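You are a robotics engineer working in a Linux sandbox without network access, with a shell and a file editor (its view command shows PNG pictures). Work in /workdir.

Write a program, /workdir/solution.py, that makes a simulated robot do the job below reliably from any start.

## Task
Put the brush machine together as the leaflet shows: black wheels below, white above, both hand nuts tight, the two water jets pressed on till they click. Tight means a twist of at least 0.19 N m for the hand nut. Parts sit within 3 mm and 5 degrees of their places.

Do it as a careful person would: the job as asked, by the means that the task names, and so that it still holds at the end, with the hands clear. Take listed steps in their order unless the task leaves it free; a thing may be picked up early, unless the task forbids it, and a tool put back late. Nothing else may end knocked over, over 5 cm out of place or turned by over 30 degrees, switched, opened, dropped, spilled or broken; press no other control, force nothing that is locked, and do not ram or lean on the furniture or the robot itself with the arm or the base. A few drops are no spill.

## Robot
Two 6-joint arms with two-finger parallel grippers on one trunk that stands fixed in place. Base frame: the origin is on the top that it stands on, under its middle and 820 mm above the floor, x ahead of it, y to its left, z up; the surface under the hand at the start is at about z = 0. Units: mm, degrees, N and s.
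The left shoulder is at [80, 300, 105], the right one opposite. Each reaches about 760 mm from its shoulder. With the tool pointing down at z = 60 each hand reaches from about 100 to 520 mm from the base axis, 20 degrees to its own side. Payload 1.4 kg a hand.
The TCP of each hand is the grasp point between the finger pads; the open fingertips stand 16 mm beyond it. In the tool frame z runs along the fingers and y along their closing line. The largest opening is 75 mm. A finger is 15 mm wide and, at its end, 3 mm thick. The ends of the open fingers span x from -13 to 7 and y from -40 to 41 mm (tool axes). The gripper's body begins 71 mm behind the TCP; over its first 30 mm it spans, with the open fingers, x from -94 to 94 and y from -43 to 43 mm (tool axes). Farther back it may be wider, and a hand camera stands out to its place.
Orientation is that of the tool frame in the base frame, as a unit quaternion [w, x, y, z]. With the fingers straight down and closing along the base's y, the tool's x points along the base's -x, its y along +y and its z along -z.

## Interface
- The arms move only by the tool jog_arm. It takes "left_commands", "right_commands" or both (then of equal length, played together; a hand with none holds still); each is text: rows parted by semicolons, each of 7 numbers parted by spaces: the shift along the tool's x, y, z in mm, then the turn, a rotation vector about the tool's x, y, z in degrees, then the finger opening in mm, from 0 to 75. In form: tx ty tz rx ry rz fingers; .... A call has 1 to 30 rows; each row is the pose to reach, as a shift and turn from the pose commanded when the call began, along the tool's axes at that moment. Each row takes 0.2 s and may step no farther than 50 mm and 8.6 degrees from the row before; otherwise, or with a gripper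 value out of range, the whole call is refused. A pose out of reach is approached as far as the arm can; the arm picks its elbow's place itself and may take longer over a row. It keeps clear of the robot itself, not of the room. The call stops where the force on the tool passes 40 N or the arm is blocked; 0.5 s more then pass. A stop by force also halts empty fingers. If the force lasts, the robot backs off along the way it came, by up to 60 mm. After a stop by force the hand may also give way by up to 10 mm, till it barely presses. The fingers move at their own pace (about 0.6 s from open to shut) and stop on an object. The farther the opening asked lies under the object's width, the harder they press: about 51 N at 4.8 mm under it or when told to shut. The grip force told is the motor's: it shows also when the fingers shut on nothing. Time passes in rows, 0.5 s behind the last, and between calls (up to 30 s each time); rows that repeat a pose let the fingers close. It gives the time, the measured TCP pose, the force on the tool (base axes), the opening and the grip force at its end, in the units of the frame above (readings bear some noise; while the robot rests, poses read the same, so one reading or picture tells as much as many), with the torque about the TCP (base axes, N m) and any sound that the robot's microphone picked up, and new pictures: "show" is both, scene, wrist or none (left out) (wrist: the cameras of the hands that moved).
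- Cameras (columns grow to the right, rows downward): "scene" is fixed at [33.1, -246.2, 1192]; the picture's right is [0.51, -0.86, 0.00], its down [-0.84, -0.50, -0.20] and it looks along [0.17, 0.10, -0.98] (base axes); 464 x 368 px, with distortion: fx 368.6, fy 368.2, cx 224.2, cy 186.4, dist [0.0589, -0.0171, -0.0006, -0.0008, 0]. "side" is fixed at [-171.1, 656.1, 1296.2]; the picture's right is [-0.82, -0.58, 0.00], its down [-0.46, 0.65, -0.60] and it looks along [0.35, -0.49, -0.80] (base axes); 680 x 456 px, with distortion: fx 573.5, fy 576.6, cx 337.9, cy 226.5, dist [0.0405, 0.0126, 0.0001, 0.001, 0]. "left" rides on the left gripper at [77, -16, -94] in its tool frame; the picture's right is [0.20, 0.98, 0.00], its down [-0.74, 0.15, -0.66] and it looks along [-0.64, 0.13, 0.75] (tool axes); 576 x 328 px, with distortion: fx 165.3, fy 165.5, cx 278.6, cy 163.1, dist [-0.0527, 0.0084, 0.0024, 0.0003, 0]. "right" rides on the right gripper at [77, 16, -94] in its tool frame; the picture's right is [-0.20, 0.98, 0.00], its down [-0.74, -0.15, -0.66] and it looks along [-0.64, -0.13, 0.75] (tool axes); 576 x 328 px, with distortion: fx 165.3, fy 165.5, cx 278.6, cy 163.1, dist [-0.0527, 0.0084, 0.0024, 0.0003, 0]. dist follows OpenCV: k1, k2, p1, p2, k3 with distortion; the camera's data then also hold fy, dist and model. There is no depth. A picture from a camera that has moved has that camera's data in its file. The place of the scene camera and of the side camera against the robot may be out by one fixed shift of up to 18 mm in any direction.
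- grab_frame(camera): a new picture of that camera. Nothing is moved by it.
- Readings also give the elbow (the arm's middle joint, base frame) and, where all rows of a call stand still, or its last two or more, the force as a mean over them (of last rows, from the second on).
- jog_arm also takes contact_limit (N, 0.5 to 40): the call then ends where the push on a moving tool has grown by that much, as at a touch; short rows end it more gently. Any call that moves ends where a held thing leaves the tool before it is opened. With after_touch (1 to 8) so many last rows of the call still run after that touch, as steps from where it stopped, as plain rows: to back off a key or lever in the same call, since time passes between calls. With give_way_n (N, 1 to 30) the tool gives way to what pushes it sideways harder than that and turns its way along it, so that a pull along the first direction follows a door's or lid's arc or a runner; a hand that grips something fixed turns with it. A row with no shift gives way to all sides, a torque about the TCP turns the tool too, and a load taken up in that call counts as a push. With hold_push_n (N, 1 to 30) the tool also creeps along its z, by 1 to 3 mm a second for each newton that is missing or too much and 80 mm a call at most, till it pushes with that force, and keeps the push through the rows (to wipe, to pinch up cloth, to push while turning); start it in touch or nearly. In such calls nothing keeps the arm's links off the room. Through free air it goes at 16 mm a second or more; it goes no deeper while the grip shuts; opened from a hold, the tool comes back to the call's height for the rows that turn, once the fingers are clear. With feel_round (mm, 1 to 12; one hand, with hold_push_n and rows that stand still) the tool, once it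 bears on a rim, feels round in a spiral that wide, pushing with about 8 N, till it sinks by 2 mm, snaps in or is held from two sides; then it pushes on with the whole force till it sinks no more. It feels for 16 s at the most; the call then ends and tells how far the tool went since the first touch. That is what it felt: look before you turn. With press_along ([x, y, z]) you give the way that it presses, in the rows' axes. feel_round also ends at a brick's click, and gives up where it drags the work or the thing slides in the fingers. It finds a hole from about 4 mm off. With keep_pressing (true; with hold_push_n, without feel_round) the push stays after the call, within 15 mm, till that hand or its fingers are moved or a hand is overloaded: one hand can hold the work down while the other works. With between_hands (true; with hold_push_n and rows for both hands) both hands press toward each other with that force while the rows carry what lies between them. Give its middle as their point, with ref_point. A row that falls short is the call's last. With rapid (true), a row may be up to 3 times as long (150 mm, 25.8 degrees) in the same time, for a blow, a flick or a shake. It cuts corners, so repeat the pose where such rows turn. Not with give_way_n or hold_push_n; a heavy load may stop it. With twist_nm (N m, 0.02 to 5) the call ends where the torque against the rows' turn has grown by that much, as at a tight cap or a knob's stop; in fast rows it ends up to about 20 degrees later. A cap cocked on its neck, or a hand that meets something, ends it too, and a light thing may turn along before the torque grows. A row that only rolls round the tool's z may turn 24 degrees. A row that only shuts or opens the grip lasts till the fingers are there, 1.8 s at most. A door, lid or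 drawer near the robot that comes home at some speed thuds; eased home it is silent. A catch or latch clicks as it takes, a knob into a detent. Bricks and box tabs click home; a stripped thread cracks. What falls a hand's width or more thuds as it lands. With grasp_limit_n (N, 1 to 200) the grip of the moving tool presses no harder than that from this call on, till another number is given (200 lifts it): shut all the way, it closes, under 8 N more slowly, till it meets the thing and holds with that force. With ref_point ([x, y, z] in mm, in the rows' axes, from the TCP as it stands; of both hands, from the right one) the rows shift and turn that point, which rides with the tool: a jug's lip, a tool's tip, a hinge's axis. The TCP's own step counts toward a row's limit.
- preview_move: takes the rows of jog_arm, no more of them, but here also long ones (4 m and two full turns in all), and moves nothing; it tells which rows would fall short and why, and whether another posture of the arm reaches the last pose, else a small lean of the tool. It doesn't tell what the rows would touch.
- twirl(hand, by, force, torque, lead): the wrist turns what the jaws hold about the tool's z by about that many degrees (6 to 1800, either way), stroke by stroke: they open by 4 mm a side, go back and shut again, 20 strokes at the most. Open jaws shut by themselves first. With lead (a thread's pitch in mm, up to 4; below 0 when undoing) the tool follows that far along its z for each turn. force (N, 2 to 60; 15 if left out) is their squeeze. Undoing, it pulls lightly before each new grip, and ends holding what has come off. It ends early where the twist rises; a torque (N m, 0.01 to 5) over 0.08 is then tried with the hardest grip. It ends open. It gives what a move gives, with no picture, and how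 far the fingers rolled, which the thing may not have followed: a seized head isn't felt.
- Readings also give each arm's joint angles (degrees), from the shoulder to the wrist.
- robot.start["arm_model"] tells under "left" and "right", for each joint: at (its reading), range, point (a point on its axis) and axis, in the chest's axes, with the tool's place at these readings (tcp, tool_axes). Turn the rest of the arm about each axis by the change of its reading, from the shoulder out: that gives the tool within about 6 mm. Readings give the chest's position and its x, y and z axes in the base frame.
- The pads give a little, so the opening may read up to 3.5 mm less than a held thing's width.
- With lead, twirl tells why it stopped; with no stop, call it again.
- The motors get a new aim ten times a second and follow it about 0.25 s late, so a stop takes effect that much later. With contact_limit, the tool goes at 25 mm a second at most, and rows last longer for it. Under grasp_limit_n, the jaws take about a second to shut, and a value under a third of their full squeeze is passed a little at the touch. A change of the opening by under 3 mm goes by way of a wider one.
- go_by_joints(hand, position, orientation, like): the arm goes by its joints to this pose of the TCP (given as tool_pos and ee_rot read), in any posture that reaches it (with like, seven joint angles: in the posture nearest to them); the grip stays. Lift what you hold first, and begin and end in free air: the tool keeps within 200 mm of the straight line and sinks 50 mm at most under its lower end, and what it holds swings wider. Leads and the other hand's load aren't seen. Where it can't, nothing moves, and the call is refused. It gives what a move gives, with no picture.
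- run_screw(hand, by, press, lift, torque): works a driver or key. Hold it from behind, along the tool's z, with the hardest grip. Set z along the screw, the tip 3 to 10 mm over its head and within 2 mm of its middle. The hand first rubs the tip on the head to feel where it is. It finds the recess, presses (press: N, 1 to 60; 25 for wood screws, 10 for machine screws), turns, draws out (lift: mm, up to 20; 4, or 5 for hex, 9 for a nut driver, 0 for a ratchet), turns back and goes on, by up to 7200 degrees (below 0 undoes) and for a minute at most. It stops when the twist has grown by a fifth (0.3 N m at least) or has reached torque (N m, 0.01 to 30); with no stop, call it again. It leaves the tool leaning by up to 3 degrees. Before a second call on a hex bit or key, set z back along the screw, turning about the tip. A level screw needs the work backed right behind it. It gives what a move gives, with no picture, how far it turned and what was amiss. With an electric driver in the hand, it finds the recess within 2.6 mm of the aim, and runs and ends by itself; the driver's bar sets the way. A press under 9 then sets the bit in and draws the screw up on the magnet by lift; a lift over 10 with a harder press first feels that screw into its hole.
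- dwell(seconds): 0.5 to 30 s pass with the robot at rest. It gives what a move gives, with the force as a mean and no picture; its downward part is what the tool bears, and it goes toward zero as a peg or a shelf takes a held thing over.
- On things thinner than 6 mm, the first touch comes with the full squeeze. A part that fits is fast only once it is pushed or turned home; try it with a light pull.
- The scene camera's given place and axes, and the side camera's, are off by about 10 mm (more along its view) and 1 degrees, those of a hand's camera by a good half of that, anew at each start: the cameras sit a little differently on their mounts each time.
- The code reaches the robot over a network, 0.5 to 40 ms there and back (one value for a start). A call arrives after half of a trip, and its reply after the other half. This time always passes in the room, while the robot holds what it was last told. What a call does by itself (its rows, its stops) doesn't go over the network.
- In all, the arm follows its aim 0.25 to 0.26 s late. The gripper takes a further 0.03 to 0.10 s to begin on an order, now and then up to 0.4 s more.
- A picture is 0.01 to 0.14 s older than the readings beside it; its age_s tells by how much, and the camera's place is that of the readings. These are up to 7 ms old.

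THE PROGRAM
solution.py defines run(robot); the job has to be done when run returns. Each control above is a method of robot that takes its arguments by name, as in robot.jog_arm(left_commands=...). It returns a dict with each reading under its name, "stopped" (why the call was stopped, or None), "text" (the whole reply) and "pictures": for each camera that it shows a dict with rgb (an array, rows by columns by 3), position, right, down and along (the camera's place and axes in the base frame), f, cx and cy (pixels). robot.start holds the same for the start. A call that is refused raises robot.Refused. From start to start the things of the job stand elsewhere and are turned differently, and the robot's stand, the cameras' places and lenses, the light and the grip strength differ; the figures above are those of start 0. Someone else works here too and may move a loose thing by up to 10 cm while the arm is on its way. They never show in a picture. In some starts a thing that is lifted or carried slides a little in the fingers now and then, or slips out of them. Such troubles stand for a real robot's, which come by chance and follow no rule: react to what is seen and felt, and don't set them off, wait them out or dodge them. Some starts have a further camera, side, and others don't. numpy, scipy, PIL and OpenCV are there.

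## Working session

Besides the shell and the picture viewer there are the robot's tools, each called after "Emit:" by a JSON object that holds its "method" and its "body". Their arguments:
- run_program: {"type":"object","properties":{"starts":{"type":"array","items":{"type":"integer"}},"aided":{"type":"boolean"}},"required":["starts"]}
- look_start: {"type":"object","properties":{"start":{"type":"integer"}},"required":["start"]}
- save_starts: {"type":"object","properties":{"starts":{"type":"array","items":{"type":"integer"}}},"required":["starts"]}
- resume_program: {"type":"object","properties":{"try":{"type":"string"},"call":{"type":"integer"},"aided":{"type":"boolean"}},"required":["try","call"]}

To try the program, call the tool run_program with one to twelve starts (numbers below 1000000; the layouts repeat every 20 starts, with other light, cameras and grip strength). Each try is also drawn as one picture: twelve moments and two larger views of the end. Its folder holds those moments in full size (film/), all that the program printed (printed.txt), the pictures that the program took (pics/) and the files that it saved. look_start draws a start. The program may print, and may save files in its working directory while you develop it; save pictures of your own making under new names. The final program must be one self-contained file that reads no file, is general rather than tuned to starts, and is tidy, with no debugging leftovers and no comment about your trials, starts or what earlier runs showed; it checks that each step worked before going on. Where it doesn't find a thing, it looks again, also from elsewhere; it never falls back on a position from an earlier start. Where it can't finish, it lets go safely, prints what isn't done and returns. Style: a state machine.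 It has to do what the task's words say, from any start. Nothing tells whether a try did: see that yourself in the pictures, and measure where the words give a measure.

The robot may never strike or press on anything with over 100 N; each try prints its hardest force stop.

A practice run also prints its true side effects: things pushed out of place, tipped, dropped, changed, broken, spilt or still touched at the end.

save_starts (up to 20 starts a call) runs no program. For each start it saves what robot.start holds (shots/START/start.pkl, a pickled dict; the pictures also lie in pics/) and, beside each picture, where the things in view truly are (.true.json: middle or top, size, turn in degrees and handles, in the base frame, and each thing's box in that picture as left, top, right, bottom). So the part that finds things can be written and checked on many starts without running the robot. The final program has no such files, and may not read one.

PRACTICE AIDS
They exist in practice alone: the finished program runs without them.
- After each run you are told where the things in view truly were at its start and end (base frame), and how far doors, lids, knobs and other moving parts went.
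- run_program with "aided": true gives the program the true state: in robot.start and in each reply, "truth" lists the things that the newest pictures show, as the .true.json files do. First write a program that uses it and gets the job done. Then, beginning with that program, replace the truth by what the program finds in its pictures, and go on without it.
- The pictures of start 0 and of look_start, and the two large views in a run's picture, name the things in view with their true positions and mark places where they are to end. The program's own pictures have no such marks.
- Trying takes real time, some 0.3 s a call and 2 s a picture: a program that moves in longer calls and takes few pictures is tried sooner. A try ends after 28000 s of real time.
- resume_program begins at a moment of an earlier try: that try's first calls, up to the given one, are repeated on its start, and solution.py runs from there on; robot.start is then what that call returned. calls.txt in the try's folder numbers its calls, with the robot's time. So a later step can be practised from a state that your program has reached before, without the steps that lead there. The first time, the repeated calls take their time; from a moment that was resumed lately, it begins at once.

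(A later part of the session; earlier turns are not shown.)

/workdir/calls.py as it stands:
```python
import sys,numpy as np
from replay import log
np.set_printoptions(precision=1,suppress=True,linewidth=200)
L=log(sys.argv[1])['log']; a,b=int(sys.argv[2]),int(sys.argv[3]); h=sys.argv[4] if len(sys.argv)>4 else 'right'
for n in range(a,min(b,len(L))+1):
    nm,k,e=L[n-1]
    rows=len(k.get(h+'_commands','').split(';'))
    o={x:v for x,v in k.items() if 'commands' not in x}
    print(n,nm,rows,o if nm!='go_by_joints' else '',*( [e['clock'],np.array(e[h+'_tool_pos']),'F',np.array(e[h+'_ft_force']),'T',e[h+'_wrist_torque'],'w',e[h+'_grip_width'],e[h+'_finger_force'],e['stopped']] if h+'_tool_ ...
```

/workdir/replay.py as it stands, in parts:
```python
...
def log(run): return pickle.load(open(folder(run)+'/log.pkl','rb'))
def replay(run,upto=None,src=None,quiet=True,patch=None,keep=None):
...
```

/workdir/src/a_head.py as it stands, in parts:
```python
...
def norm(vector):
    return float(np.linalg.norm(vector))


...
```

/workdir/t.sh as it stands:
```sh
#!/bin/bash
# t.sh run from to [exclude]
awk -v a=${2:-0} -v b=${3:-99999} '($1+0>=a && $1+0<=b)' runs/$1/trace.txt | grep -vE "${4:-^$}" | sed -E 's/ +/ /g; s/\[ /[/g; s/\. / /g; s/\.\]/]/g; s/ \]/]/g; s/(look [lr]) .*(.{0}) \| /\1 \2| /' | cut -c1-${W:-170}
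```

```bash
cd /workdir && tail -qn1 runs/010_*/trace.txt; for s in 20 21 22 23 24 25 28 29 30 34 41; do echo -n "$s: "; grep -o "macbas\[[^]]*\] y[-0-9.]*" runs/010_start$s/trace.txt | awk 'NR==4||NR==6||NR==20||NR==60{printf "%s  ",$0} END{print $0}' | sed 's/macbas//g; s/  */ /g'; done
cat > ae.py <<'E'
import sys
from replay import *
np.set_printoptions(precision=1,suppress=True,linewidth=250)
for run in sys.argv[1:]:
    G=replay(run,420,keep=[]); b=G['J'].bench
    for a in (b.right,b.left): print(run,a.side[0],a.errors[:6],a.errors[6:10]*10,a.errors[10:16],a.errors[16:22],a.errors[22:25],G['gap'](a.camera.pose,a.stated_mount)[:3],flush=True)
E
(timeout 560 python3 ae.py 010_start{20,21,22,23,24,25} > tmp/ae1.txt &) ; timeout 560 python3 ae.py 010_start{28,29,30,34,41} > tmp/ae2.txt; sleep 20; cat tmp/ae1.txt tmp/ae2.txt | sed 's/  */ /g'
```

```text
818 1788 cpu 111
928 2061 cpu 136
920 1829 cpu 115
900 1943 cpu 123
892 2011 cpu 135
879 1823 cpu 117
71 30 cpu 39
871 1843 cpu 119
822 1815 cpu 111
846 1832 cpu 118
932 2022 cpu 122
860 1833 cpu 118
20: [-6.4 5.9 -0.5] y0.9 [-5.7 0.2 -0.5] y0.3 [-4. 1. -0.3] y0.1 [-5.1 3.6 -0.1] y0.3 [-5.1 2.6 -0.2] y0.3
21: [ 5.6 5.2 -0.5] y0.0 [ 3.8 0.4 -0.5] y-0.1 [ 4.4 0.9 -0.3] y0.2 [ 4.2 2.6 -0.2] y0.2 [ 4. 0.8 -0.3] y0.2
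22: [23.2 -2.3 -0.5] y0.1 [19.4 1.5 -0.5] y0.4 [22.1 0.1 -0.5] y0.3 [21.4 1.4 -0.1] y0.4 [21.8 1.3 -0.2] y0.4
23: [ 4.4 -1.9 -0.5] y0.4 [ 2.8 -2.3 -0.5] y0.4 [ 3.9 -1. -0.3] y0.4 [3.7 1.5 0. ] y0.4 [ 3.7 0.4 -0. ] y0.5
24: [-6.1 -3.2 -0.5] y-0.1 [-4.5 -4.5 -0.5] y-0.5 [-4.4 -5. -0.4] y-0.4 [-4. -4. 0.1] y-0.4 [-3.9 -4.7 0. ] y-0.4
25: [16.5 2.7 -0.5] y0.2 [10.3 5.1 -0.5] y0.9 [12.3 4.4 -0.3] y0.7 [11. 6. -0.1] y1.0 [10.9 5.5 -0.2] y1.0
28: [ 6.3 -17.3 -0.5] y-1.7 [ 1.5 -11.4 -0.5] y-0.8 [ 2.2 -8.3 -0.2] y-0.3 [ 1.5 -6.6 -0.1] y-0.2 [ 1.5 -7.7 -0.2] y-0.2
29: [-14.4 7.6 -0.5] y0.7 [-6.7 -1.1 -0.5] y-0.9 [-4.5 -1.9 -0.4] y-1.1 [-3.7 -2. -0.3] y-1.2 [-3.7 -2.4 -0.3] y-1.2
30: [ 5.7 -4.6 -0.5] y-0.5 [ 3.6 -4.8 -0.5] y-0.3 [ 4. -4.5 -0.3] y-0.3 [ 3.6 -3.1 -0.1] y-0.2 [ 3.7 -4.1 -0.3] y-0.2
34: [ 2.9 -2.8 -0.5] y-0.2 [ 2.7 -5.2 -0.5] y-0.5 [ 2.7 -4.9 -0.2] y-0.3 [ 2.5 -4.5 -0. ] y-0.3 [ 2.4 -4.6 -0.2] y-0.3
41: [ 6. 7.8 -0.5] y0.2 [ 4.2 2.4 -0.5] y0.1 [ 5.5 1.5 -0.2] y0.1 [ 5.1 1.7 -0.2] y0.1 [ 5.3 2.7 -0.2] y0.2
010_start20 r [-0. 0. 0.3 0.1 -1.9 -3. ] [0.5 0.5 3.1 7.2] [ 3.2 1.3 -1.4 0.1 0. -0. ] [-1.6 -0. 1.5 -0.1 -0.5 -0.1] [-0.3 0.3 -0.1] [-1.5 -2.7 -1.9]
010_start20 l [-0. -0.1 0.1 2.7 1. 2.1] [0.4 0.4 7.8 8.7] [ 4.8 1.2 0.7 0. -0. -0. ] [ 4.7 2.6 -1.4 0.1 -0.6 0.1] [0.2 0.3 0.2] [-1.8 0.3 0.6]
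010_start21 r [-0.1 0.1 -0.1 -2.5 -3. 6.4] [0.4 0.4 3.2 5.2] [ 3.7 0.3 -2.7 0.1 -0.1 0. ] [-5.1 -9.2 0.9 -0.3 -0.4 -0.3] [-0. 0.4 0.1] [-12.3 0.3 7.9]
010_start21 l [-0.2 0.2 0.1 -0.2 -2.4 0.2] [0.5 0.6 5.8 7.1] [ 4.1 1.4 0.2 0. -0.1 -0. ] [ 2.5 3.6 -0.3 0. -1. 0.7] [0.2 0.3 0.2] [-1.8 1.2 5.7]
010_start22 r [ 0.1 0.3 -0. -7.2 0.3 -2.4] [0.7 0.7 3.5 4.9] [ 3.6 0.4 -1.1 0. 0. -0. ] [-5.3 2. 4.4 -0.2 -0.8 0.3] [-0.2 0.6 -0. ] [ 1.2 -1.2 1.8]
010_start22 l [-0. 0.4 -0.2 -3. 1.8 -1.7] [0.5 0.4 5.3 7.8] [ 4.5 1.2 -0.3 0.2 -0.1 -0. ] [ 6.6 -3.9 0.3 0. -1.2 0.1] [0.4 0.3 0.4] [-6.3 0.2 3. ]
010_start23 r [ 0. -0. 0.5 -2.5 -0.4 -6.7] [0.6 0.6 2.8 5.3] [ 3.9 1.8 -1.7 0.1 -0.1 -0.1] [-2.1 2.1 2.2 -0. -0.8 0.2] [ 0.3 0.5 -0.1] [-6. 1.9 -4.5]
010_start23 l [-0. -0.1 0. 1.2 1.7 2.1] [0.3 0.7 2.8 3.7] [ 5.3 0.4 -0.5 -0.2 -0.1 -0. ] [ 7.3 -0.1 -3.1 0.2 -1.1 0. ] [ 0.1 -0. 0. ] [ 1.3 -0.2 -5.3]
010_start24 r [-0.1 0.3 -0. 0.8 -0.7 -4.1] [0.5 0.5 4.1 6.3] [ 3.9 0. -1.1 0.1 -0. -0. ] [ 0.1 -1.2 -1.2 -0. -0.9 -0.4] [ 0.4 0.5 -0. ] [-3. 4.1 17.5]
010_start24 l [ 0.1 0.5 -0.1 -0.1 0.9 3.5] [ 0.4 0.5 3.1 10.9] [ 4.3 0.9 -1.7 -0.1 -0.2 -0. ] [ 0.2 -0.4 -0.6 0. -1.1 -0.5] [0.5 0.2 0.3] [-0.4 -0.6 4.6]
010_start28 r [-0.1 0.4 -0.1 -1.7 -0.2 -3.2] [0.5 0.2 3.4 9.1] [ 4.2 1.5 -2.1 0.1 -0.1 -0. ] [-4.8 -5.4 0.3 -0.1 -0.8 -0.2] [ 0.1 0.7 -0. ] [-1.8 -2.4 -1.4]
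010_start28 l [ 0. -0. -0.2 1.2 -0.6 2.5] [0.4 0.2 8. 8. ] [ 4.1 0.6 -0.1 -0. -0. -0. ] [ 7.1 -2.4 -1.7 0.2 -0.7 -0.1] [-0. 0.3 0.4] [-3.3 -0.5 7.5]
010_start29 r [-0.4 0.2 0.2 3. -3.2 -0.8] [0.6 0.6 3.4 4.8] [ 3.6 1.5 -1.6 0. -0. -0. ] [ 7.9 -0.3 -0.9 -0.3 -0.8 -1.8] [-0.4 0.4 -0.1] [-1.7 -0.8 0.6]
010_start29 l [ 0.2 -0.4 -0.2 -3.7 -0. -0.3] [ 0.6 0.4 3.2 11.4] [ 4.7 0.2 -2.1 0. -0. -0. ] [-8.6 1.5 -0.5 0. -0.5 -0.6] [ 0.5 0.1 -0.1] [-7.9 0.3 -1.4]
010_start30 r [ 0.1 0.1 -0.1 -2.1 1.8 3. ] [0.6 0.5 3.1 5.3] [ 3.7 0.9 -2.7 0.1 -0.1 0. ] [-4. -3.1 0.2 0. -0.8 0.2] [-0.1 0.6 -0.1] [-6. -2. -1.5]
010_start30 l [-0. -0.3 -0.3 -0.2 -1.3 2. ] [0.4 0.5 8.1 2.9] [ 4.6 1.2 1.1 -0. 0. -0. ] [ 3.2 0.8 1.2 0.2 -0.3 0.2] [0.2 0.3 0.2] [-6.3 0.5 -2.5]
010_start34 r [-0. -0. 0.3 -1.8 0.6 -0.4] [0.4 0.7 4.2 5.4] [ 3.3 -0.2 -1.6 0.2 -0.1 -0. ] [-2.3 -1.3 1.2 0. -0.7 -0.1] [ 0.4 0.5 -0.1] [-9.9 0.5 10.2]
010_start34 l [ 0. 0. 0.1 -1.1 -0.6 5.2] [0.4 0.4 2.2 5.5] [ 4.8 0.7 -1.7 0.1 -0.1 -0. ] [ 2.3 1.9 -0. 0.3 -0.7 -0.1] [0.6 0. 0. ] [-2.5 1.2 -1.3]
010_start41 r [-0.1 -0. 0. -2.6 -2.9 6.4] [0.4 0.4 2.8 6.5] [ 3.4 0. -2.2 0.1 -0.1 0. ] [-3.6 -7.3 1.4 -0.3 -0.4 -0.4] [-0.1 0.4 -0. ] [-9.3 -1.5 6.2]
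010_start41 l [-0.2 0.3 -0. -0.1 -2.4 0.4] [0.5 0.4 4. 9.8] [ 4.5 2.4 -0.6 -0. -0.1 -0. ] [ 4. 3.9 -0.6 0. -1.1 0.6] [0.3 0.4 0.3] [ 1.9 -3. -5.9]DIVERGED at 410 jog_arm go_by_joints
```

```bash
cd /workdir && grep -n -A3 "def lifting" old/src_00[6789]/g_plan.py | grep return; grep -n "grip_level=.*-3\|pitches=(-" old/src_00[6789]/c_shapes.py; n=$(grep "plan splgua" runs/009_start2/trace.txt | head -1 | cut -d' ' -f1); W=190 ./t.sh 009_start2 $n 9999 "settle|look" | head -40; echo; W=190 ./t.sh 010_start29 820 9999 "settle" | head -40
```

```text
old/src_008/g_plan.py-24-    return np.array([0, 0, height, 0, -np.clip(height / 6, 0, 9) * (kind is GUARD), 0])
old/src_009/g_plan.py-25-    return np.array([0, 0, height, 0, -np.clip(height / 6, 0, 9) * (kind is GUARD), 0])
old/src_007/c_shapes.py:134:             symmetry=180, count=1, width=6, grip_level=101, pitches=(-37,), weight=1)
old/src_008/c_shapes.py:134:             symmetry=180, count=1, width=6, grip_level=101, pitches=(-37,), weight=1)
old/src_009/c_shapes.py:139:             symmetry=180, count=1, width=6, grip_level=101, pitches=(-37,), weight=1)

821 1808 look r | macbas[-3.7 -2.4 -0.3] y-1.2
821 1808 > finish
822 1815 TROUBLE The brush machine is together.
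822 1815 cpu 111
```

```bash
cd /workdir && W=190 ./t.sh 010_start29 777 9999 | head -40; for s in 1 4 5 9 10; do grep -c splgua runs/009_start$s/trace.txt; done; n=$(grep "plan splgua" runs/009_start1/trace.txt | head -1 | cut -d' ' -f1); W=190 ./t.sh 009_start1 $n 9999 "settle" | head -40;
```

```text
777 1711 > verify
778 1711 look r | macbas[-3.7 -2.4 -0.3] y-1.2
778 1711 > choose
778 1711 plan splgua right direct True at [509.7 -472.8 11.8] head 89 pitch 37 q [-13 41 60 64 129 -107]
778 1711 > pick
782 1727 settle [0.1 -0.5 2.8 -0.1 -0.3 -0] droop [0.1 -5.9 3.1 0.5 -2.1 -0.2]
783 1727 look r | splgua[-8.5 -5.6 -0.7] y-1.0 macbas[-3.7 -2.4 -0.3] y-1.2
786 1730 look r | macbas[-3.7 -2.4 -0.3] y-1.2
789 1742 settle [0.6 -0.4 -1 -0.1 -0 -0] droop [0.9 -3.3 -0.9 -0 0.2 0.7]
790 1743 fingers 0 F[-2.4 0 0.1] w5.5
791 1743 look r | macbas[-3.7 -2.4 -0.3] y-1.2
792 1745 > bring
798 1770 look l | macbas[-3.7 -2.4 -0.3] y-1.2
799 1770 look l | macbas[-3.7 -2.4 -0.3] y-1.2
800 1770 look r | macbas[-3.7 -2.4 -0.3] y-1.2
802 1779 settle [0.3 0 -2.2 -0.1 0.6 -0.1] droop [0.9 -0.7 1.9 -0.5 -1.9 1.6]
803 1779 look l | macbas[-3.7 -2.4 -0.3] y-1.2
804 1779 look r | macbas[-3.7 -2.4 -0.3] y-1.2
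804 1779 > lower
805 1782 lower to 40.6 h 41.4 off [-0.7 -0.9 41.4 -0.4 -3.4 0.1] F[-7.9 -0.3 -5.7] w5.5 T[424 -167 180] y90.0 t4
806 1783 lower to 29.4 h 30.5 off [-0.2 -1.3 30.5 -0.3 -1.4 0.1] F[-7.9 0.3 -6.8] w5.5 T[426 -167 169] y90.0 t2
807 1785 lower to 18.5 h 20.9 off [0.7 -0.5 20.9 -0.3 -0.6 0.1] F[-0.3 0.3 2.4] w5.5 T[428 -166 160] y90.0 t1
808 1786 lower to 8.9 h 8.9 off [0.3 -0.5 8.9 -0.3 -0.1 0] F[3.5 1.5 2.4] w5.5 T[428 -166 148] y90.0 t1
809 1788 lower to -1.0 h 0.5 off [0.6 0.1 0.5 -0 0.1 0] F[5.4 -0.9 4.2] w5.5 T[429 -166 140] y90.0 t0
810 1788 look l | macbas[-3.7 -2.4 -0.3] y-1.2
811 1788 look r | macbas[-3.7 -2.4 -0.3] y-1.2
811 1788 > release
812 1790 fingers 34.0 F[6.3 0.3 3.9] w33.5
813 1791 > verify
814 1791 look l | macbas[-3.7 -2.4 -0.3] y-1.2
814 1791 > choose
814 1791 > inspect
817 1803 look r | macbas[-3.7 -2.4 -0.3] y-1.2
819 1806 look r | macbas[-3.7 -2.4 -0.3] y-1.2
821 1808 look r | macbas[-3.7 -2.4 -0.3] y-1.2
821 1808 > finish
822 1815 TROUBLE The brush machine is together.
822 1815 cpu 111
1
35
1
181
130
```

```bash
cd /workdir && for s in 4 9 10; do n=$(grep "plan splgua" runs/009_start$s/trace.txt | head -1 | cut -d' ' -f1); W=175 ./t.sh 009_start$s $n $((n+45)) "settle|look|>" | head -22; echo; done; W=190 ./t.sh 010_start21 866 890 | head -40
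```

```text
47 72 look r | macbas[-2 -5.7 -0.4] y-0.6
47 72 find sole brush [420.5 -367.9 12] [-3.5 -6.9 0] y-0.6
47 72 find white wheel -
47 72 find clamp disc [324.8 -462.3 12] [-6.2 -6.3 -0.5]
47 72 find hand nut [261.7 -481.8 12] [-5.3 -5.8 0] y-0.5
47 72 find hand nut [260.8 -561.9 12] [-6.2 -5.9 0] y-1.7
47 72 find splash guard -
47 72 look r | macbas[-2.1 -5.7 -0.4] y-0.6
49 77 look r | macbas[-2.7 -5.4 -0.4] y-0.5
49 77 find white wheel [423.2 -455.6 12] [-5.8 -6.6 -0.1]
49 77 find white wheel [423.4 -560.4 12] [-5.6 -6.4 -0.1]
49 77 find splash guard -
49 77 look r | macbas[-2.8 -5.4 -0.5] y-0.5
51 82 look r | macbas[-2.7 -5.4 -0.5] y-0.5
51 82 find splash guard [513.9 -472.8 12] [-5.1 -6.8 -0.5] y-0.3
51 82 look r | macbas[-2.7 -5.5 -0.4] y-0.5
51 82 > choose
51 82 plan splpan left direct False at [442 332.8 12] head -1 pitch 14 q [-5 25 95 47 88 -9]
51 82 > pick
54 94 settle [-0.3 0.3 2.4 0.1 -0.3 -0.2] droop [0 -2.3 2 0.1 0.3 -0.9]
55 94 look l | splpan[-1.2 -2.2 -0.5] y-1.4
58 97 look l | 

863 1888 plan splgua right direct True at [506.7 -479.3 11.9] head 88 pitch 37 q [-13 41 62 63 129 -107]
874 1916 fingers 0 F[-1.9 0.3 3.3] w5.7
883 1942 retrace MOVED splgua
887 1953 retrace MOVED splgua
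902 1985 lower to 41.7 h 47.3 off [0.7 -1.1 47.3 -0.4 -7.9 -0.1] F[0.4 0.4 0.8] w5.7 T[419 -166 186] y90.0 t8
903 1986 lower to 47.3 h 47.8 off [1 -0.3 47.8 -0.4 -8 -0.1] F[4.6 -0.3 0.9] w5.7 T[420 -166 186] y90.0 t8
905 1986 retrace MOVED splgua
907 1994 lower to 58.0 h 60.3 off [-2.2 -6.6 60.3 -0.8 -9 -0.5] F[-5.8 -4.8 -6.8] w5.7 T[416 -156 195] y88.0 t14
907 1994 stir to 2.0 h 60.3 off [-2.2 -6.6 60.3 -0.8 -9 -0.5] F[-5.8 -4.8 -6.8] w5.7 T[416 -156 195] y88.0 t14
908 1995 lower to 48.3 h 59.6 off [-2 -5.8 59.6 -0.7 -8.9 -0.4] F[0.8 -3.1 7.2] w5.7 T[416 -155 195] y88.0 t14

786 1696 plan splgua right direct True at [522.6 -469.9 11.9] head 90 pitch 37 q [-14 48 51 73 125 -110]
799 1733 fingers 0 F[-5.7 0.5 -0.3] w5.3
808 1759 retrace MOVED splgua
812 1770 retrace MOVED splgua
818 1780 retrace MOVED splgua
821 1790 retrace MOVED splgua
822 1790 retrace MOVED splgua
825 1799 retrace MOVED splgua
826 1799 retrace MOVED splgua
827 1802 lower to 46.9 h 57.8 off [-2.5 -7.9 57.8 -0.5 -8.8 -0.8] F[0.4 -5.4 11.9] w5.2 T[416 -155 196] y88.0 t14
828 1803 lower to 57.8 h 58.2 off [-2.1 -7.9 58.2 -0.6 -8.9 -0.7] F[-6 -5.5 -1.3] w5.2 T[416 -155 196] y88.0 t14
829 1803 retrace MOVED splgua

866 1909 look r | macbas[4 0.8 -0.3] y0.2
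868 1917 settle [-0.8 -0.3 -0.3 -0.3 0.1 -0.3] droop [-0.1 0.9 -3.2 -2.5 2.1 -0.1]
869 1918 fingers 0 F[2.8 -0.4 0.9] w5.4
870 1918 look r | macbas[4 0.8 -0.3] y0.2
871 1920 > bring
872 1925 !! stopped in row 1 (right hand): the held thing left the tool; the commanded pose is now the measured one {}
872 1925 TROUBLE bring: the right arm was stopped: stopped in row 1 (right hand): the held thing left the tool; the commanded pose is now the measured one
872 1925 > recover
874 1927 fingers 34.0 F[0.2 -0.6 -0.4] w34.0
875 1928 fingers 34.0 F[0.5 0.5 -0.1] w34.0
876 1930 > choose
876 1930 > search
880 1942 look l | macbas[4 0.8 -0.3] y0.2
883 1951 look r | 
883 1951 find splash guard [524.8 -469.5 12] [7.8 1.5 -0.5] y0.3 t0.0/3
883 1951 look r | 
883 1951 > choose
883 1951 plan splgua right direct True at [524.8 -469.4 11.7] head 89 pitch 37 q [-13 45 54 71 129 -113]
883 1951 > pick
886 1966 settle [-0.5 1.9 1.9 0.4 -0.3 0.1] droop [0.3 -2.8 -2.3 -1.8 -1.4 0.1]
887 1966 look r | splgua[5.4 1.7 -0.8] y0.5 t2.8/3 macbas[4 0.8 -0.3] y0.2
890 1969 look r | macbas[4 0.8 -0.3] y0.2
```

```bash
cd /workdir && W=175 ./t.sh 010_start34 176 300 "settle|look|fingers|> " | head -70
```

```text
193 418 lower to 5.6 h 6.2 off [0.4 1 6.2 0.2 -0.1 0] F[2.5 2.3 2.1] w16.6 T[278 -134 112] y-102.0 t1
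194 419 lower to 3.0 h 4.9 off [0.5 0.6 4.9 0.2 -0.2 0.1] F[-1.1 0.8 2.5] w16.6 T[278 -134 110] y-102.0 t1
196 420 lower to 3.7 (7,) h 0.4 off [-1.2 -0.1 0.4 -0.5 0.5 0.1] F[1.7 1.5 3.8] w16.6 T[278 -135 106] y-102.0 t1
197 421 lower to -0.6 (11,) h -1.0 off [-0.1 -0.6 -1 0 -0.3 0] F[2.1 1.9 10.9] w16.6 T[278 -135 105] y-102.0 t1
198 422 lower to -2.0 (15,) h -1.7 off [-1 -0.4 -1.6 -0.3 0.1 0.2] F[-1.4 -2.6 12.4] w16.6 T[278 -135 105] y-102.0 t1
199 423 lower to -2.7 (20,) h -5.5 off [-2.4 -2.6 -5.5 -0.1 0 0.1] F[0.7 1.3 20.4] w16.6 T[278 -135 105] y-102.0 t2
200 424 lower to -5.0 h -0.4 off [0.2 0.8 -0.4 0.8 -0.8 0.1] F[-3.9 -5.1 1.1] w16.6 T[278 -134 105] y-102.0 t2
202 426 lower to 1.0 {'push': -5} h 3.2 off [-0.2 1.1 3.2 0.7 -0.7 0.1] F[-3.7 -3.2 -3.8] w16.6 T[278 -134 108] y-102.0 t1
202 426 TROUBLE press: the water jet does not click on
204 428 lower to 15.1 (0,) h 14.0 off [-1 -1 14 0 0.3 -0.1] F[-3.1 -2.2 -4.2] w16.6 T[277 -136 120] y-102.0 t0
205 430 lower to 26.0 (0,) h 23.8 off [-2.3 -1.3 23.8 -0.1 0.5 0.1] F[-1.3 -1.2 -4.6] w16.6 T[276 -136 129] y-102.0 t0
213 446 lower to 5.7 h 4.4 off [-0.3 1 4.4 -0 -0.1 0.1] F[3.3 1.1 2.8] w16.6 T[278 -134 110] y-102.0 t1
215 447 lower to 3.1 (7,) h -0.3 off [-0.2 -0.2 -0.3 -0.4 0.2 -0] F[0 1.6 6.7] w16.6 T[278 -135 105] y-102.0 t0
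216 448 lower to -1.3 (11,) h -0.9 off [-0.8 0.1 -0.9 -0 -0.5 0.2] F[2.4 -0.3 12.6] w16.6 T[278 -135 105] y-102.0 t1
217 449 lower to -1.9 (15,) h -1.5 off [-0.7 -1.4 -1.5 -0.7 0.3 -0] F[-2.6 -0.8 12.9] w16.6 T[278 -135 105] y-102.0 t1
218 450 lower to -2.5 (20,) h -4.6 off [-2.6 -1.3 -4.6 -0.3 -0.3 0.4] F[0.8 -0.5 19.4] w16.6 T[277 -135 105] y-102.0 t2
219 452 lower to -4.1 h -0.3 off [0.6 0.1 -0.3 0.2 -0.3 -0] F[-5.4 -2.6 -1.3] w16.6 T[278 -134 105] y-102.0 t1
221 453 lower to 1.0 {'push': -5} h 4.3 off [-0.2 1.1 4.3 0.1 -0.2 0.1] F[-2.7 -2.6 -3.8] w16.6 T[278 -134 110] y-102.0 t1
221 453 TROUBLE press: the water jet does not click on
223 455 lower to 16.4 (0,) h 14.4 off [-1.2 -0.2 14.4 -0.2 0.2 0.1] F[-1.8 -0.1 -3.2] w16.6 T[277 -135 120] y-102.0 t1
224 457 lower to 26.4 (0,) h 25.8 off [-1.3 -0.3 25.8 -0.2 0.1 0.1] F[-2.6 -1.7 -3.1] w16.6 T[277 -135 132] y-102.0 t1
232 477 plan watjet right direct True at [268.5 53 0] head 60 pitch 22 q [59 24 100 35 88 -0]
250 515 lower to 5.0 h 11.5 off [0.4 0.4 11.5 0.3 -0.5 -0.1] F[1.5 1.4 7.6] w16.7 T[279 -134 116] y-103.0 t0
251 516 lower to 5.0 {'push': 2} h 10.5 off [-0.6 0.4 10.5 0.3 -0.4 -0] F[-1 -0.9 7.2] w16.7 T[279 -134 115] y-103.0 t0
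252 517 !! None {'heard': 'snap'}
252 517 lower to 10.5 h 0.9 off [-0.8 -0.6 0.9 -0.5 0.8 -0] F[-3.5 -1.6 -9.6] w16.7 T[278 -134 105] y-103.0 t1
255 519 lower to 0.8 h 0.1 off [-1 -0.5 0.1 -0.5 0.8 -0.1] F[2.6 2.3 2.6] w16.7 T[278 -134 105] y-103.0 t1
259 524 plan watjet right direct True at [258.7 240.6 12.1] head 75 pitch 34 q [69 51 56 40 85 -4]
285 592 lower to 6.1 h 9.9 off [1 -0.7 9.9 0.3 -0.3 -0.3] F[2 1.8 4.3] w16.7 T[278 -198 116] y-150.0 t1
286 593 lower to 6.1 {'push': 2} h 3.5 off [-0.3 -0.6 3.5 -0.5 0.5 0.1] F[0.7 -0.4 3.1] w16.7 T[278 -198 109] y-150.0 t0
288 594 lower to 2.1 (7,) h -0.8 off [-0.7 -0.6 -0.8 -0.6 0.6 0.2] F[2.1 1.1 5.8] w16.7 T[278 -199 106] y-150.0 t0
289 595 lower to -1.8 (11,) h -0.9 off [-1 -0.8 -0.9 0 -0.2 -0] F[3 -0.1 9.8] w16.7 T[277 -199 106] y-151.0 t1
290 596 lower to -1.9 (15,) h -3.5 off [-1.4 -1.7 -3.5 -0.4 0.7 -0.3] F[-3.3 0.9 11.3] w16.7 T[277 -199 106] y-151.0 t1
291 597 lower to -4.5 (20,) h -6.3 off [-4 -2.6 -6.3 -0.4 0.2 0.1] F[0 -0.3 21] w16.7 T[277 -199 106] y-150.0 t2
292 599 lower to -5.8 h -0.4 off [0.7 0 -0.4 0.3 -0.7 -0.2] F[-8.2 -4 3.3] w16.7 T[278 -198 106] y-150.0 t1
294 600 lower to 1.0 {'push': -5} h 1.9 off [0.3 0.6 1.9 -0.1 -0.4 0.3] F[-3.5 -2 -4.3] w16.7 T[279 -198 108] y-150.0 t1
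295 601 lower to 1.4 h 1.2 off [0.5 -1.4 1.2 0 -0.1 -0.1] F[-2.2 -0.4 -2.5] w16.7 T[278 -199 107] y-150.0 t1
299 606 plan blawhe left direct True at [323.7 386 11.9] head -15 pitch 44 q [-31 -20 144 23 61 -42]
```

```bash
cd /workdir && for s in 20 21 22 23 24 25 28 29 30 41; do echo "== $s"; grep -B2 -A1 "snap" runs/010_start$s/trace.txt | grep -E "lower|stir" | sed -E 's/ +/ /g; s/\[ /[/g; s/\. / /g; s/\.\]/]/g; s/ \]/]/g; s/lower to//' | cut -c1-120; done
```

```text
== 20
159 320  2.4 (7,) h -0.0 off [-0 0.4 -0 0.1 0 -0] F[2.6 2.6 5.7] w16.4 T[277 -135 106] y-110.0 t1
191 393  3.3 (7,) h -1.7 off [-0.3 0.4 -1.7 0.3 0.3 0.1] F[2.9 -6.9 6.4] w17.1 T[278 -199 105] y161.0 t0
== 21
167 335  3.4 (7,) h -0.7 off [-1.3 0 -0.7 -0.1 0.5 0.2] F[3 0.8 5.7] w16.7 T[278 -135 105] y-107.0 t0
203 420  0.4 (7,) h -1.5 off [-2.7 -0.2 -1.5 0.2 0.2 -0.2] F[3.7 -7.3 10] w16.4 T[278 -198 105] y173.0 t0
== 22
161 324  4.2 (7,) h -0.5 off [0.3 -0.4 -0.5 -0.3 0.1 0.1] F[3.7 4 6.3] w16.4 T[278 -134 105] y-128.0 t0
190 384  2.6 (7,) h -1.4 off [1 1.6 -1.4 -0 -0.4 -0] F[4.6 -7.8 9.2] w16.6 T[278 -198 105] y-97.0 t1
== 23
162 325  2.8 (7,) h -0.5 off [-0.5 -0.8 -0.5 -0.3 0.1 0.1] F[2.9 1.5 5] w16.6 T[278 -135 106] y-125.0 t0
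163 326  -1.5 (11,) h -1.9 off [0.2 -0.7 -1.9 -0.1 -0.2 -0] F[1.2 1.5 12.5] w16.6 T[278 -135 105] y-125.0 t0
192 383  -2.0 (15,) h -3.6 off [-0.7 -1.6 -3.6 -0.6 0.3 -0] F[-0.1 -0.4 13.5] w16.8 T[278 -199 105] y-146.0 t1
193 384  -4.6 (20,) h -6.6 off [-3 -4.2 -6.6 -0.7 -0 -0.1] F[1.1 -1.8 19.6] w16.8 T[277 -199 105] y-146.0 t2
194 386  -6.1 h -0.6 off [0.5 1.1 -0.6 0.3 -1 -0] F[-4.5 -5.8 1.1] w16.5 T[278 -198 105] y-146.0 t1
== 24
210 470  1.6 (7,) h -1.5 off [-0.2 -0.1 -1.5 -0 0.1 -0] F[1 3 6.6] w16.7 T[278 -135 105] y-131.0 t0
257 574  3.7 (7,) h -0.2 off [-1.1 -0.6 -0.2 -0.4 0.8 0] F[1.9 0.3 4.2] w16.8 T[277 -199 106] y-151.0 t1
258 575  -1.2 (11,) h -1.5 off [-0.5 -0.9 -1.5 -0.1 -0 -0.1] F[1 1.6 12.4] w16.8 T[278 -199 105] y-151.0 t0
== 25
161 321  1.8 (7,) h 0.2 off [-0.3 -2.2 0.2 -0.2 -0 -0.1] F[2.8 2.8 8.4] w16.6 T[278 -135 105] y-107.0 t0
195 398  2.7 (7,) h -1.5 off [-0.2 -0.9 -1.5 0.4 -0 -0.2] F[2.9 -8 8.3] w16.7 T[278 -198 105] y-97.0 t0
== 28
163 328  5.0 (7,) h 0.3 off [-1.4 -1.6 0.3 -0.4 0.2 -0.1] F[1.3 1.2 5.2] w16.8 T[278 -135 106] y-110.0 t0
164 329  -0.7 (11,) h -1.6 off [-1.2 -1.6 -1.6 -0.6 0.2 0.1] F[0.4 -0.9 14.6] w16.8 T[278 -135 105] y-111.0 t0
199 410  2.2 (7,) h -1.3 off [-0.2 0.9 -1.3 0.4 0.2 -0.1] F[1.2 -6.4 6.2] w16.9 T[278 -198 105] y171.0 t0
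== 29
162 330  4.4 (7,) h 1.2 off [-2.4 0.9 1.2 0.1 0.4 0.1] F[0.8 2.2 4.8] w16.9 T[278 -135 106] y-132.0 t0
163 331  0.2 (11,) h -1.1 off [-2.9 0.9 -1.1 0 0.5 0.4] F[-1.4 2.2 10.3] w16.9 T[278 -135 105] y-131.0 t1
198 406  2.2 (7,) h -2.0 off [2.6 1.4 -2 0.6 -0.1 0.2] F[4.4 -7.8 8.1] w17.0 T[278 -199 105] y159.0 t0
== 30
164 338  2.4 (7,) h -1.3 off [0.5 -0 -1.3 -0.1 -0.3 0.1] F[3.4 2.8 6.2] w16.5 T[278 -135 105] y-113.0 t0
196 408  3.0 (7,) h -1.7 off [-1.7 -0.7 -1.7 0.2 0.1 -0.2] F[3.3 -6.3 6.5] w17.1 T[278 -198 105] y156.0 t0
== 41
159 315  4.4 (7,) h -0.2 off [-0.6 -0.3 -0.2 -0.2 0.4 0.1] F[0.7 0.3 7.2] w16.4 T[278 -135 105] y-107.0 t0
190 382  1.2 (7,) h -1.3 off [0.4 -0.2 -1.3 0.2 -0.1 -0] F[-0.9 0.5 0.6] w16.7 T[278 -198 106] y174.0 t0
191 382  -2.3 (11,) h -3.3 off [-0.5 -0.5 -3.3 -0.3 -0.3 -0.1] F[3.3 -8 12.1] w16.7 T[278 -198 105] y174.0 t1
```

```bash
cd /workdir && python3 replay.py 010_start34 195,201,287,293,253,214 "raw=1,scale=4,crop=(190,130,380,260),cols=3"; python3 calls.py 010_start34 286 296 right | cut -c1-200
```

```text
286 jog_arm 3 {} 593.1 [ 275.8 -199.4  108.5] F [ 0.7 -0.4  3.1] T [-0.08, 0.05, 0.01] w 16.7 52.6 None
287 grab_frame 1 {'camera': 'right'}
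288 jog_arm 2 {} 594.4 [ 275.7 -200.5  104.8] F [2.1 1.1 5.8] T [-0.01, 0.03, 0.1] w 16.7 52.7 None
289 jog_arm 2 {} 595.3 [ 274.9 -200.2  104.2] F [ 3.  -0.1  9.8] T [-0.15, -0.03, 0.02] w 16.7 53.6 None
290 jog_arm 2 {} 596.2 [ 274.8 -201.2  101.7] F [-3.3  0.9 11.3] T [-0.09, -0.15, -0.07] w 16.7 53.1 None
291 jog_arm 2 {} 597.2 [ 271.9 -201.7   98.8] F [ 0.  -0.3 21. ] T [-0.07, -0.1, -0.06] w 16.7 52.9 None
292 jog_arm 5 {} 598.8 [ 277.3 -199.8  105.1] F [-8.2 -4.   3.3] T [0.05, -0.03, -0.03] w 16.7 53.2 None
293 grab_frame 1 {'camera': 'right'}
294 jog_arm 2 {} 600.2 [ 277.3 -199.1  107.7] F [-3.5 -2.  -4.3] T [0.04, -0.03, -0.06] w 16.7 52.9 None
295 jog_arm 2 {} 601.1 [ 277.1 -200.9  106.7] F [-2.2 -0.4 -2.5] T [-0.01, -0.09, -0.01] w 16.7 53.2 None
296 jog_arm 2 {} 602.3 [ 277.  -201.2  105.7] F [-0.9 -0.9 -2.7] T [-0.02, -0.05, 0.05] w 33.6 0.0 None
```

View /workdir/tmp/v.png

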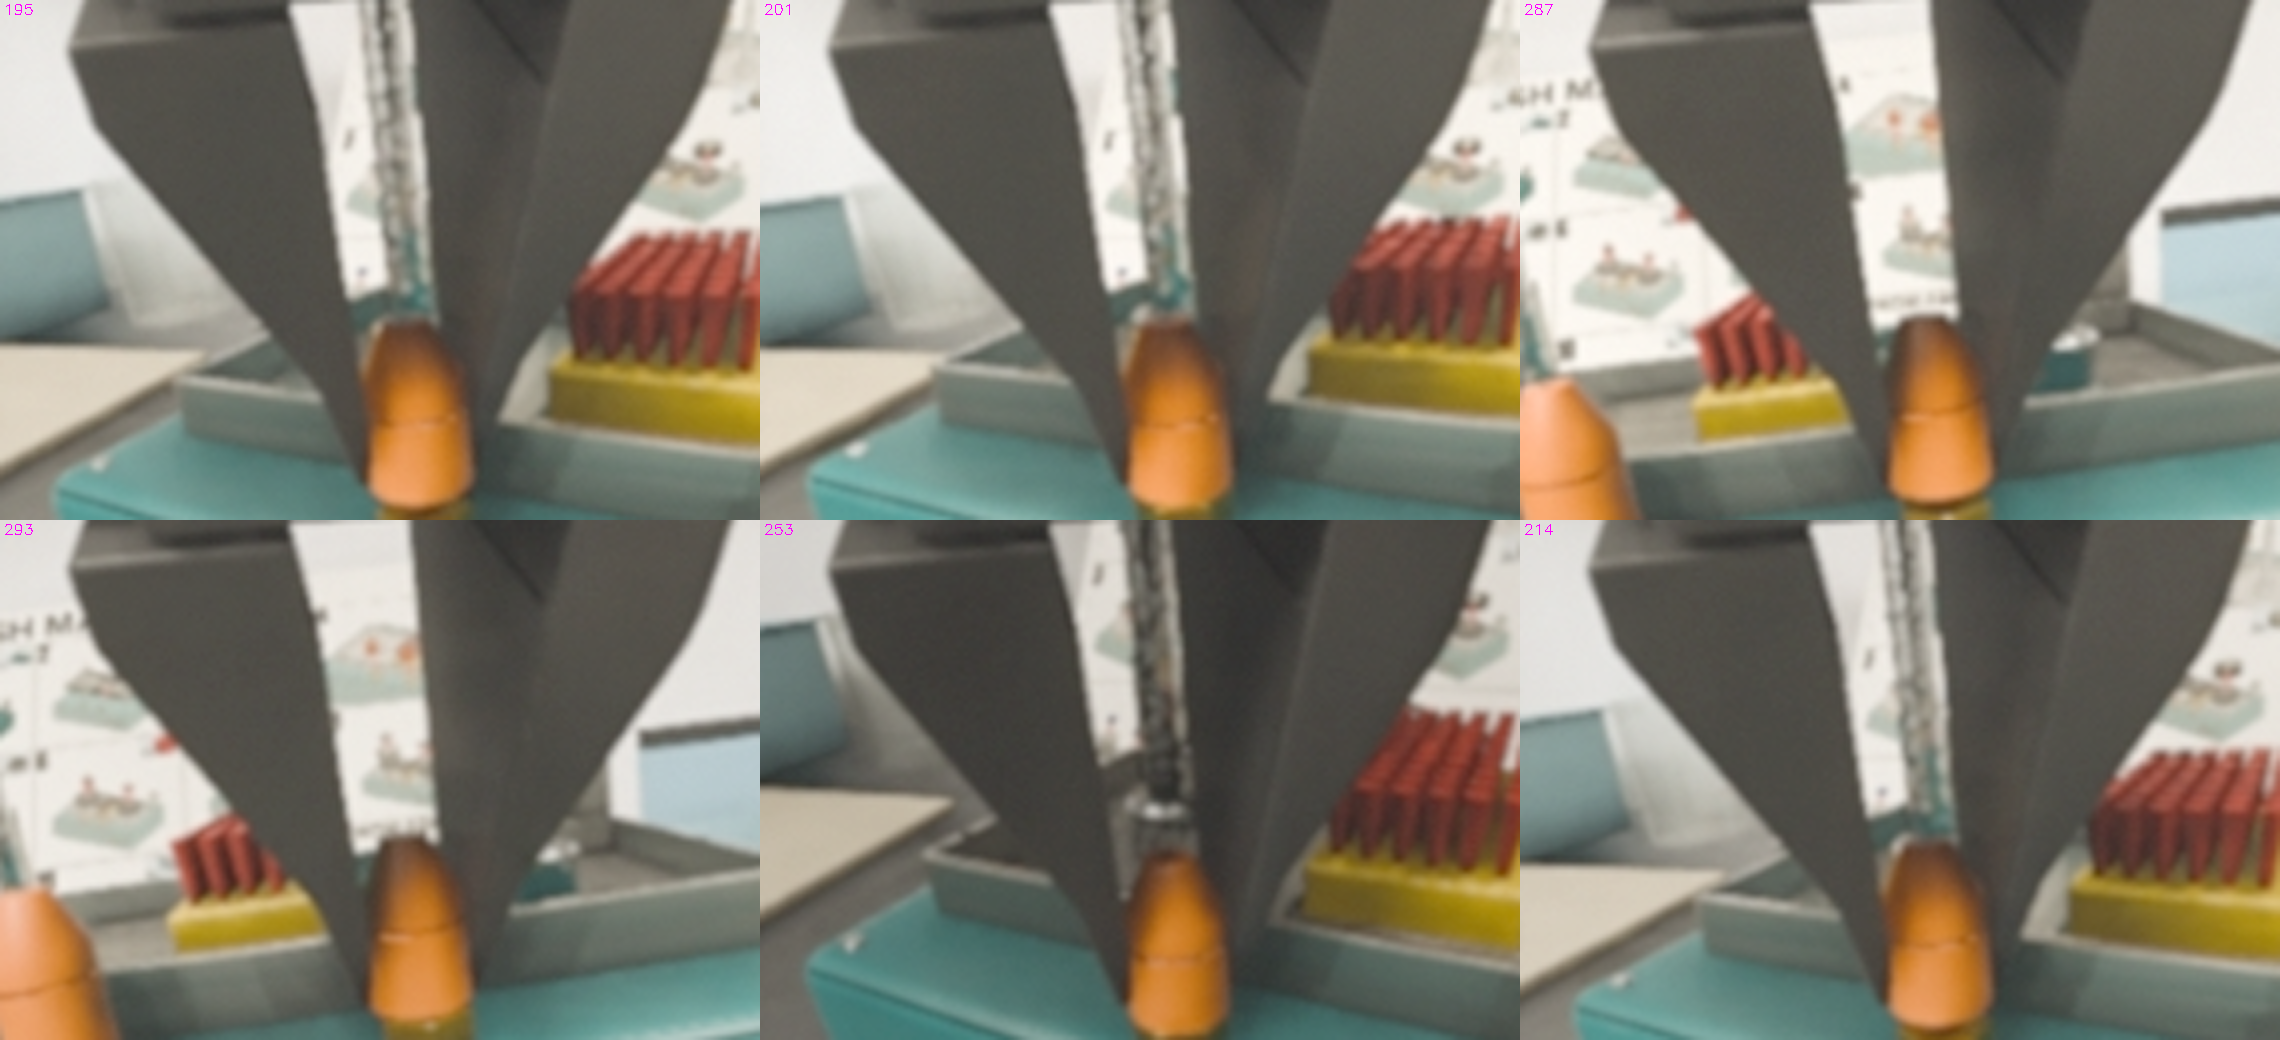

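```bash
cd /workdir && W=165 ./t.sh 010_start23 397 415 "settle|fingers" | head -24; echo; W=165 ./t.sh 010_start29 362 380 "settle|fingers"| head -20; echo; W=165 ./t.sh 010_start34 84 100 "settle|fingers" | head -20; python3 calls.py 010_start23 398 402 right | cut -c1-170;  python3 calls.py 010_start29 364 366 right | cut -c1-170; python3 calls.py 010_start34 85 87 right | cut -c1-170
```

```text
399 836 look r | whiwhe[6.1 1.6 -0.2] macbas[3.8 1.5 -0.1] y0.4
400 839 !! stopped in row 6 (right hand): the held thing left the tool; the commanded pose is now the measured one {}
400 839 TROUBLE pick: the right arm was stopped: stopped in row 6 (right hand): the held thing left the tool; the commanded pose is now the measured one
400 839 > recover
405 845 > choose
405 845 > search
407 848 look r | macbas[3.8 1.5 -0.1] y0.4
407 848 find white wheel [436.8 -450.2 12] [4.8 1.8 -0.1]
407 848 look r | macbas[3.8 1.5 -0.1] y0.4
407 848 > choose
407 848 plan whiwhe right direct True at [436.9 -450.3 13] head -15 pitch 32 q [-23 13 109 28 86 -0]
407 848 > pick
411 862 look r | whiwhe[4.3 1.9 0.6] macbas[3.8 1.5 -0.1] y0.4
414 865 look r | macbas[3.8 1.5 -0.1] y0.4

364 766 look r | whiwhe[-11.2 -4.6 -0.3]
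365 768 > bring
366 771 !! stopped in row 10 (right hand): the held thing left the tool; the commanded pose is now the measured one {}
366 771 TROUBLE bring: the right arm was stopped: stopped in row 10 (right hand): the held thing left the tool; the commanded pose is now the measured one
366 771 > recover
371 777 > choose
371 777 > search
373 782 look r | macbas[-3.7 -2.1 -0.2] y-1.2
375 785 look r | macbas[-3.7 -2.1 -0.2] y-1.2
377 788 look r | macbas[-3.7 -2.1 -0.2] y-1.2
380 796 look r | 
380 796 find white wheel [435.9 -579.9 12] [-12.1 -5.9 -0.1]
380 796 look r | 
380 796 > choose
380 796 plan whiwhe right direct True at [435.1 -579.1 13.2] head -30 pitch 32 q [-36 24 94 27 89 -6]
380 796 > pick

85 171 retrace MOVED splpan
85 171 look r | splpan[2.9 -5.1 -1.8] y0.5 macbas[3 -5 -0.5] y-0.4
86 173 > bring
87 176 !! stopped in row 9 (right hand): the held thing left the tool; the commanded pose is now the measured one {}
87 176 TROUBLE bring: the right arm was stopped: stopped in row 9 (right hand): the held thing left the tool; the commanded pose is now the measured one
87 176 > recover
92 182 > choose
92 182 > search
94 186 look r | macbas[2.7 -4.9 -0.3] y-0.3
96 190 look r | macbas[2.7 -4.9 -0.2] y-0.3
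98 193 look r | macbas[2.7 -4.9 -0.2] y-0.3
398 jog_arm 2 {} 836.4 [ 430.  -446.9   49. ] F [-1.6 -0.1 -0.8] T [-0.02, -0.02, 0.0] w 32.3 50.8 None
399 grab_frame 1 {'camera': 'right'}
400 jog_arm 6 {} 839.1 [ 429.6 -446.9   75.9] F [ 0.   0.  -0.3] T [0.01, -0.02, 0.0] w 0.0 35.6 stopped in row 6 (right hand): the held thing left the tool; the commande
401 go_by_joints 1  839.8 [ 429.6 -446.9   75.8] F [ 0.3  1.2 -0.2] T [-0.02, 0.0, 0.0] w 0.0 34.8 None
402 jog_arm 2 {} 841.1 [ 429.7 -446.6   75.8] F [-1.2 -0.1  1.2] T [0.01, 0.03, 0.02] w 52.1 0.1 None
364 grab_frame 1 {'camera': 'right'}
365 jog_arm 6 {} 768.4 [ 427.  -562.2   84.9] F [ 0.1 -0.3 -3.8] T [-0.02, -0.05, 0.01] w 32.8 49.9 None
366 jog_arm 30 {} 771.2 [ 442.3 -571.8  227.7] F [ 1.2 -0.4  1.4] T [0.05, 0.05, 0.02] w 0.0 38.5 stopped in row 10 (right hand): the held thing left the tool; the comman
85 grab_frame 1 {'camera': 'right'}
86 jog_arm 6 {} 172.9 [224.8  44.   47.4] F [-0.7 -0.2 -5.3] T [0.07, -0.07, -0.03] w 50.2 52.9 None
87 jog_arm 30 {} 175.6 [240.2  68.6 184.8] F [1.7 0.3 1.6] T [-0.05, 0.03, 0.0] w 0.0 39.5 stopped in row 9 (right hand): the held thing left the tool; the commanded pose
```

```bash
cd /workdir && grep -h "heard" runs/0*/trace.txt | sed -E 's/^[0-9]+ [0-9]+ +//' | cut -c1-120 | sort | uniq -c; grep "left the tool" runs/00*/trace.txt | grep -v TROUBLE | cut -c1-140; python3 - <<'E'
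from replay import *
for run,n in (('010_start29',366),('010_start34',87),('010_start21',872),('010_start23',400)):
    L=log(run)['log']
    for m in (n-1,n):
        nm,k,e=L[m-1]
        if 'right_commands' not in k: continue
        rows=np.array([[float(x) for x in r.split()] for r in k['right_commands'].split(';')])
        print(run,m,e['clock'],np.linalg.norm(rows[:12,:3],axis=1).round())
E
```

```text
     27 !! None {'heard': 'snap'}
      1 !! stopped in row 2 (right hand): the held thing left the tool; the commanded pose is now the measured one {'heard': 'th
runs/008_start9/trace.txt:252 567    !! stopped in row 2 (right hand): the held thing left the tool; the commanded pose is now the measured 
runs/008_start9/trace.txt:422 922    !! stopped in row 15 (right hand): the held thing left the tool; the commanded pose is now the measured
010_start29 365 768.4 [20. 28. 35. 43. 43. 43.]
010_start29 366 771.2 [  6.  20.  37.  54.  71.  88. 105. 121. 137. 153. 168. 183.]
010_start34 86 172.9 [28. 35. 43. 50. 50. 50.]
010_start34 87 175.6 [ 16.  36.  56.  76.  95. 114. 133. 151. 170. 187. 205. 222.]
010_start21 871 1920.4 [17. 26. 37. 44. 52. 59. 59.]
010_start21 872 1925.2 [ 23.  52.  81. 110. 138. 167. 194. 222. 249. 275. 268. 265.]
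010_start23 400 839.1 [18. 26. 33. 41. 41. 41.]
```

```bash
cd /workdir && W=170 ./t.sh 008_start9 244 262 "settle|fingers" | head -24; echo;  W=170 ./t.sh 008_start9 417 440 "settle|fingers" | head -24; grep -h "left the tool" runs/008_start9/trace.txt | cut -c100-260
```

```text
245 549 look r | cladis[-7.5 -6.8 -0.8] t2.9/2 macbas[-7.1 -5.7 -0.4] y-1.3
248 558 look r | cladis[-8 -6 -0.8] t2.9/2 macbas[-7.1 -5.7 -0.4] y-1.3
251 566 look r | cladis[-8.7 -6.1 -0.6] t2.8/2 macbas[-7.1 -5.7 -0.4] y-1.3
251 566 > lower
252 567 !! stopped in row 2 (right hand): the held thing left the tool; the commanded pose is now the measured one {'heard': 'thud'}
252 567 TROUBLE lower: the right arm was stopped: stopped in row 2 (right hand): the held thing left the tool; the commanded pose is now the measured one
252 567 > recover
256 573 > choose
256 573 > search
259 576 look r | macbas[-7.1 -5.7 -0.4] y-1.3
259 576 find clamp disc [301.7 -385.3 12] [-12.3 -6.3 -0.5]
259 576 look r | macbas[-7.1 -5.7 -0.4] y-1.3
259 576 > choose
259 576 plan cladis right direct True at [301.4 -384.9 12.9] head 0 pitch 32 q [-22 -19 145 22 80 -20]
259 576 > pick
262 586 look r | cladis[-12.5 -6.4 -0.8] macbas[-7 -5.6 -0.4] y-1.3

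420 917 look r | hannut[-8.4 -6.6 -0.9] y3.2 macbas[-7 -6.9 -0.4] y-1.3
422 922 !! stopped in row 15 (right hand): the held thing left the tool; the commanded pose is now the measured one {}
422 922 swing 130>15 at 50.5 h 1.9 tw -0.07 F[3.6 2 4.6] w0.0 T[354 -241 205] y18.0 t0
425 924 look r | hannut[-8.5 -6.8 -1] y-11.9 macbas[-7 -6.9 -0.4] y-1.3
427 928 > verify
428 928 look r | macbas[-7 -6.9 -0.4] y-1.3
428 928 > choose
428 928 > inspect
428 928 > finish
430 933 TROUBLE The brush machine is together.
430 933 cpu 65
w the measured one {'heard': 'thud'}
t the tool; the commanded pose is now the measured one
ow the measured one {}
```

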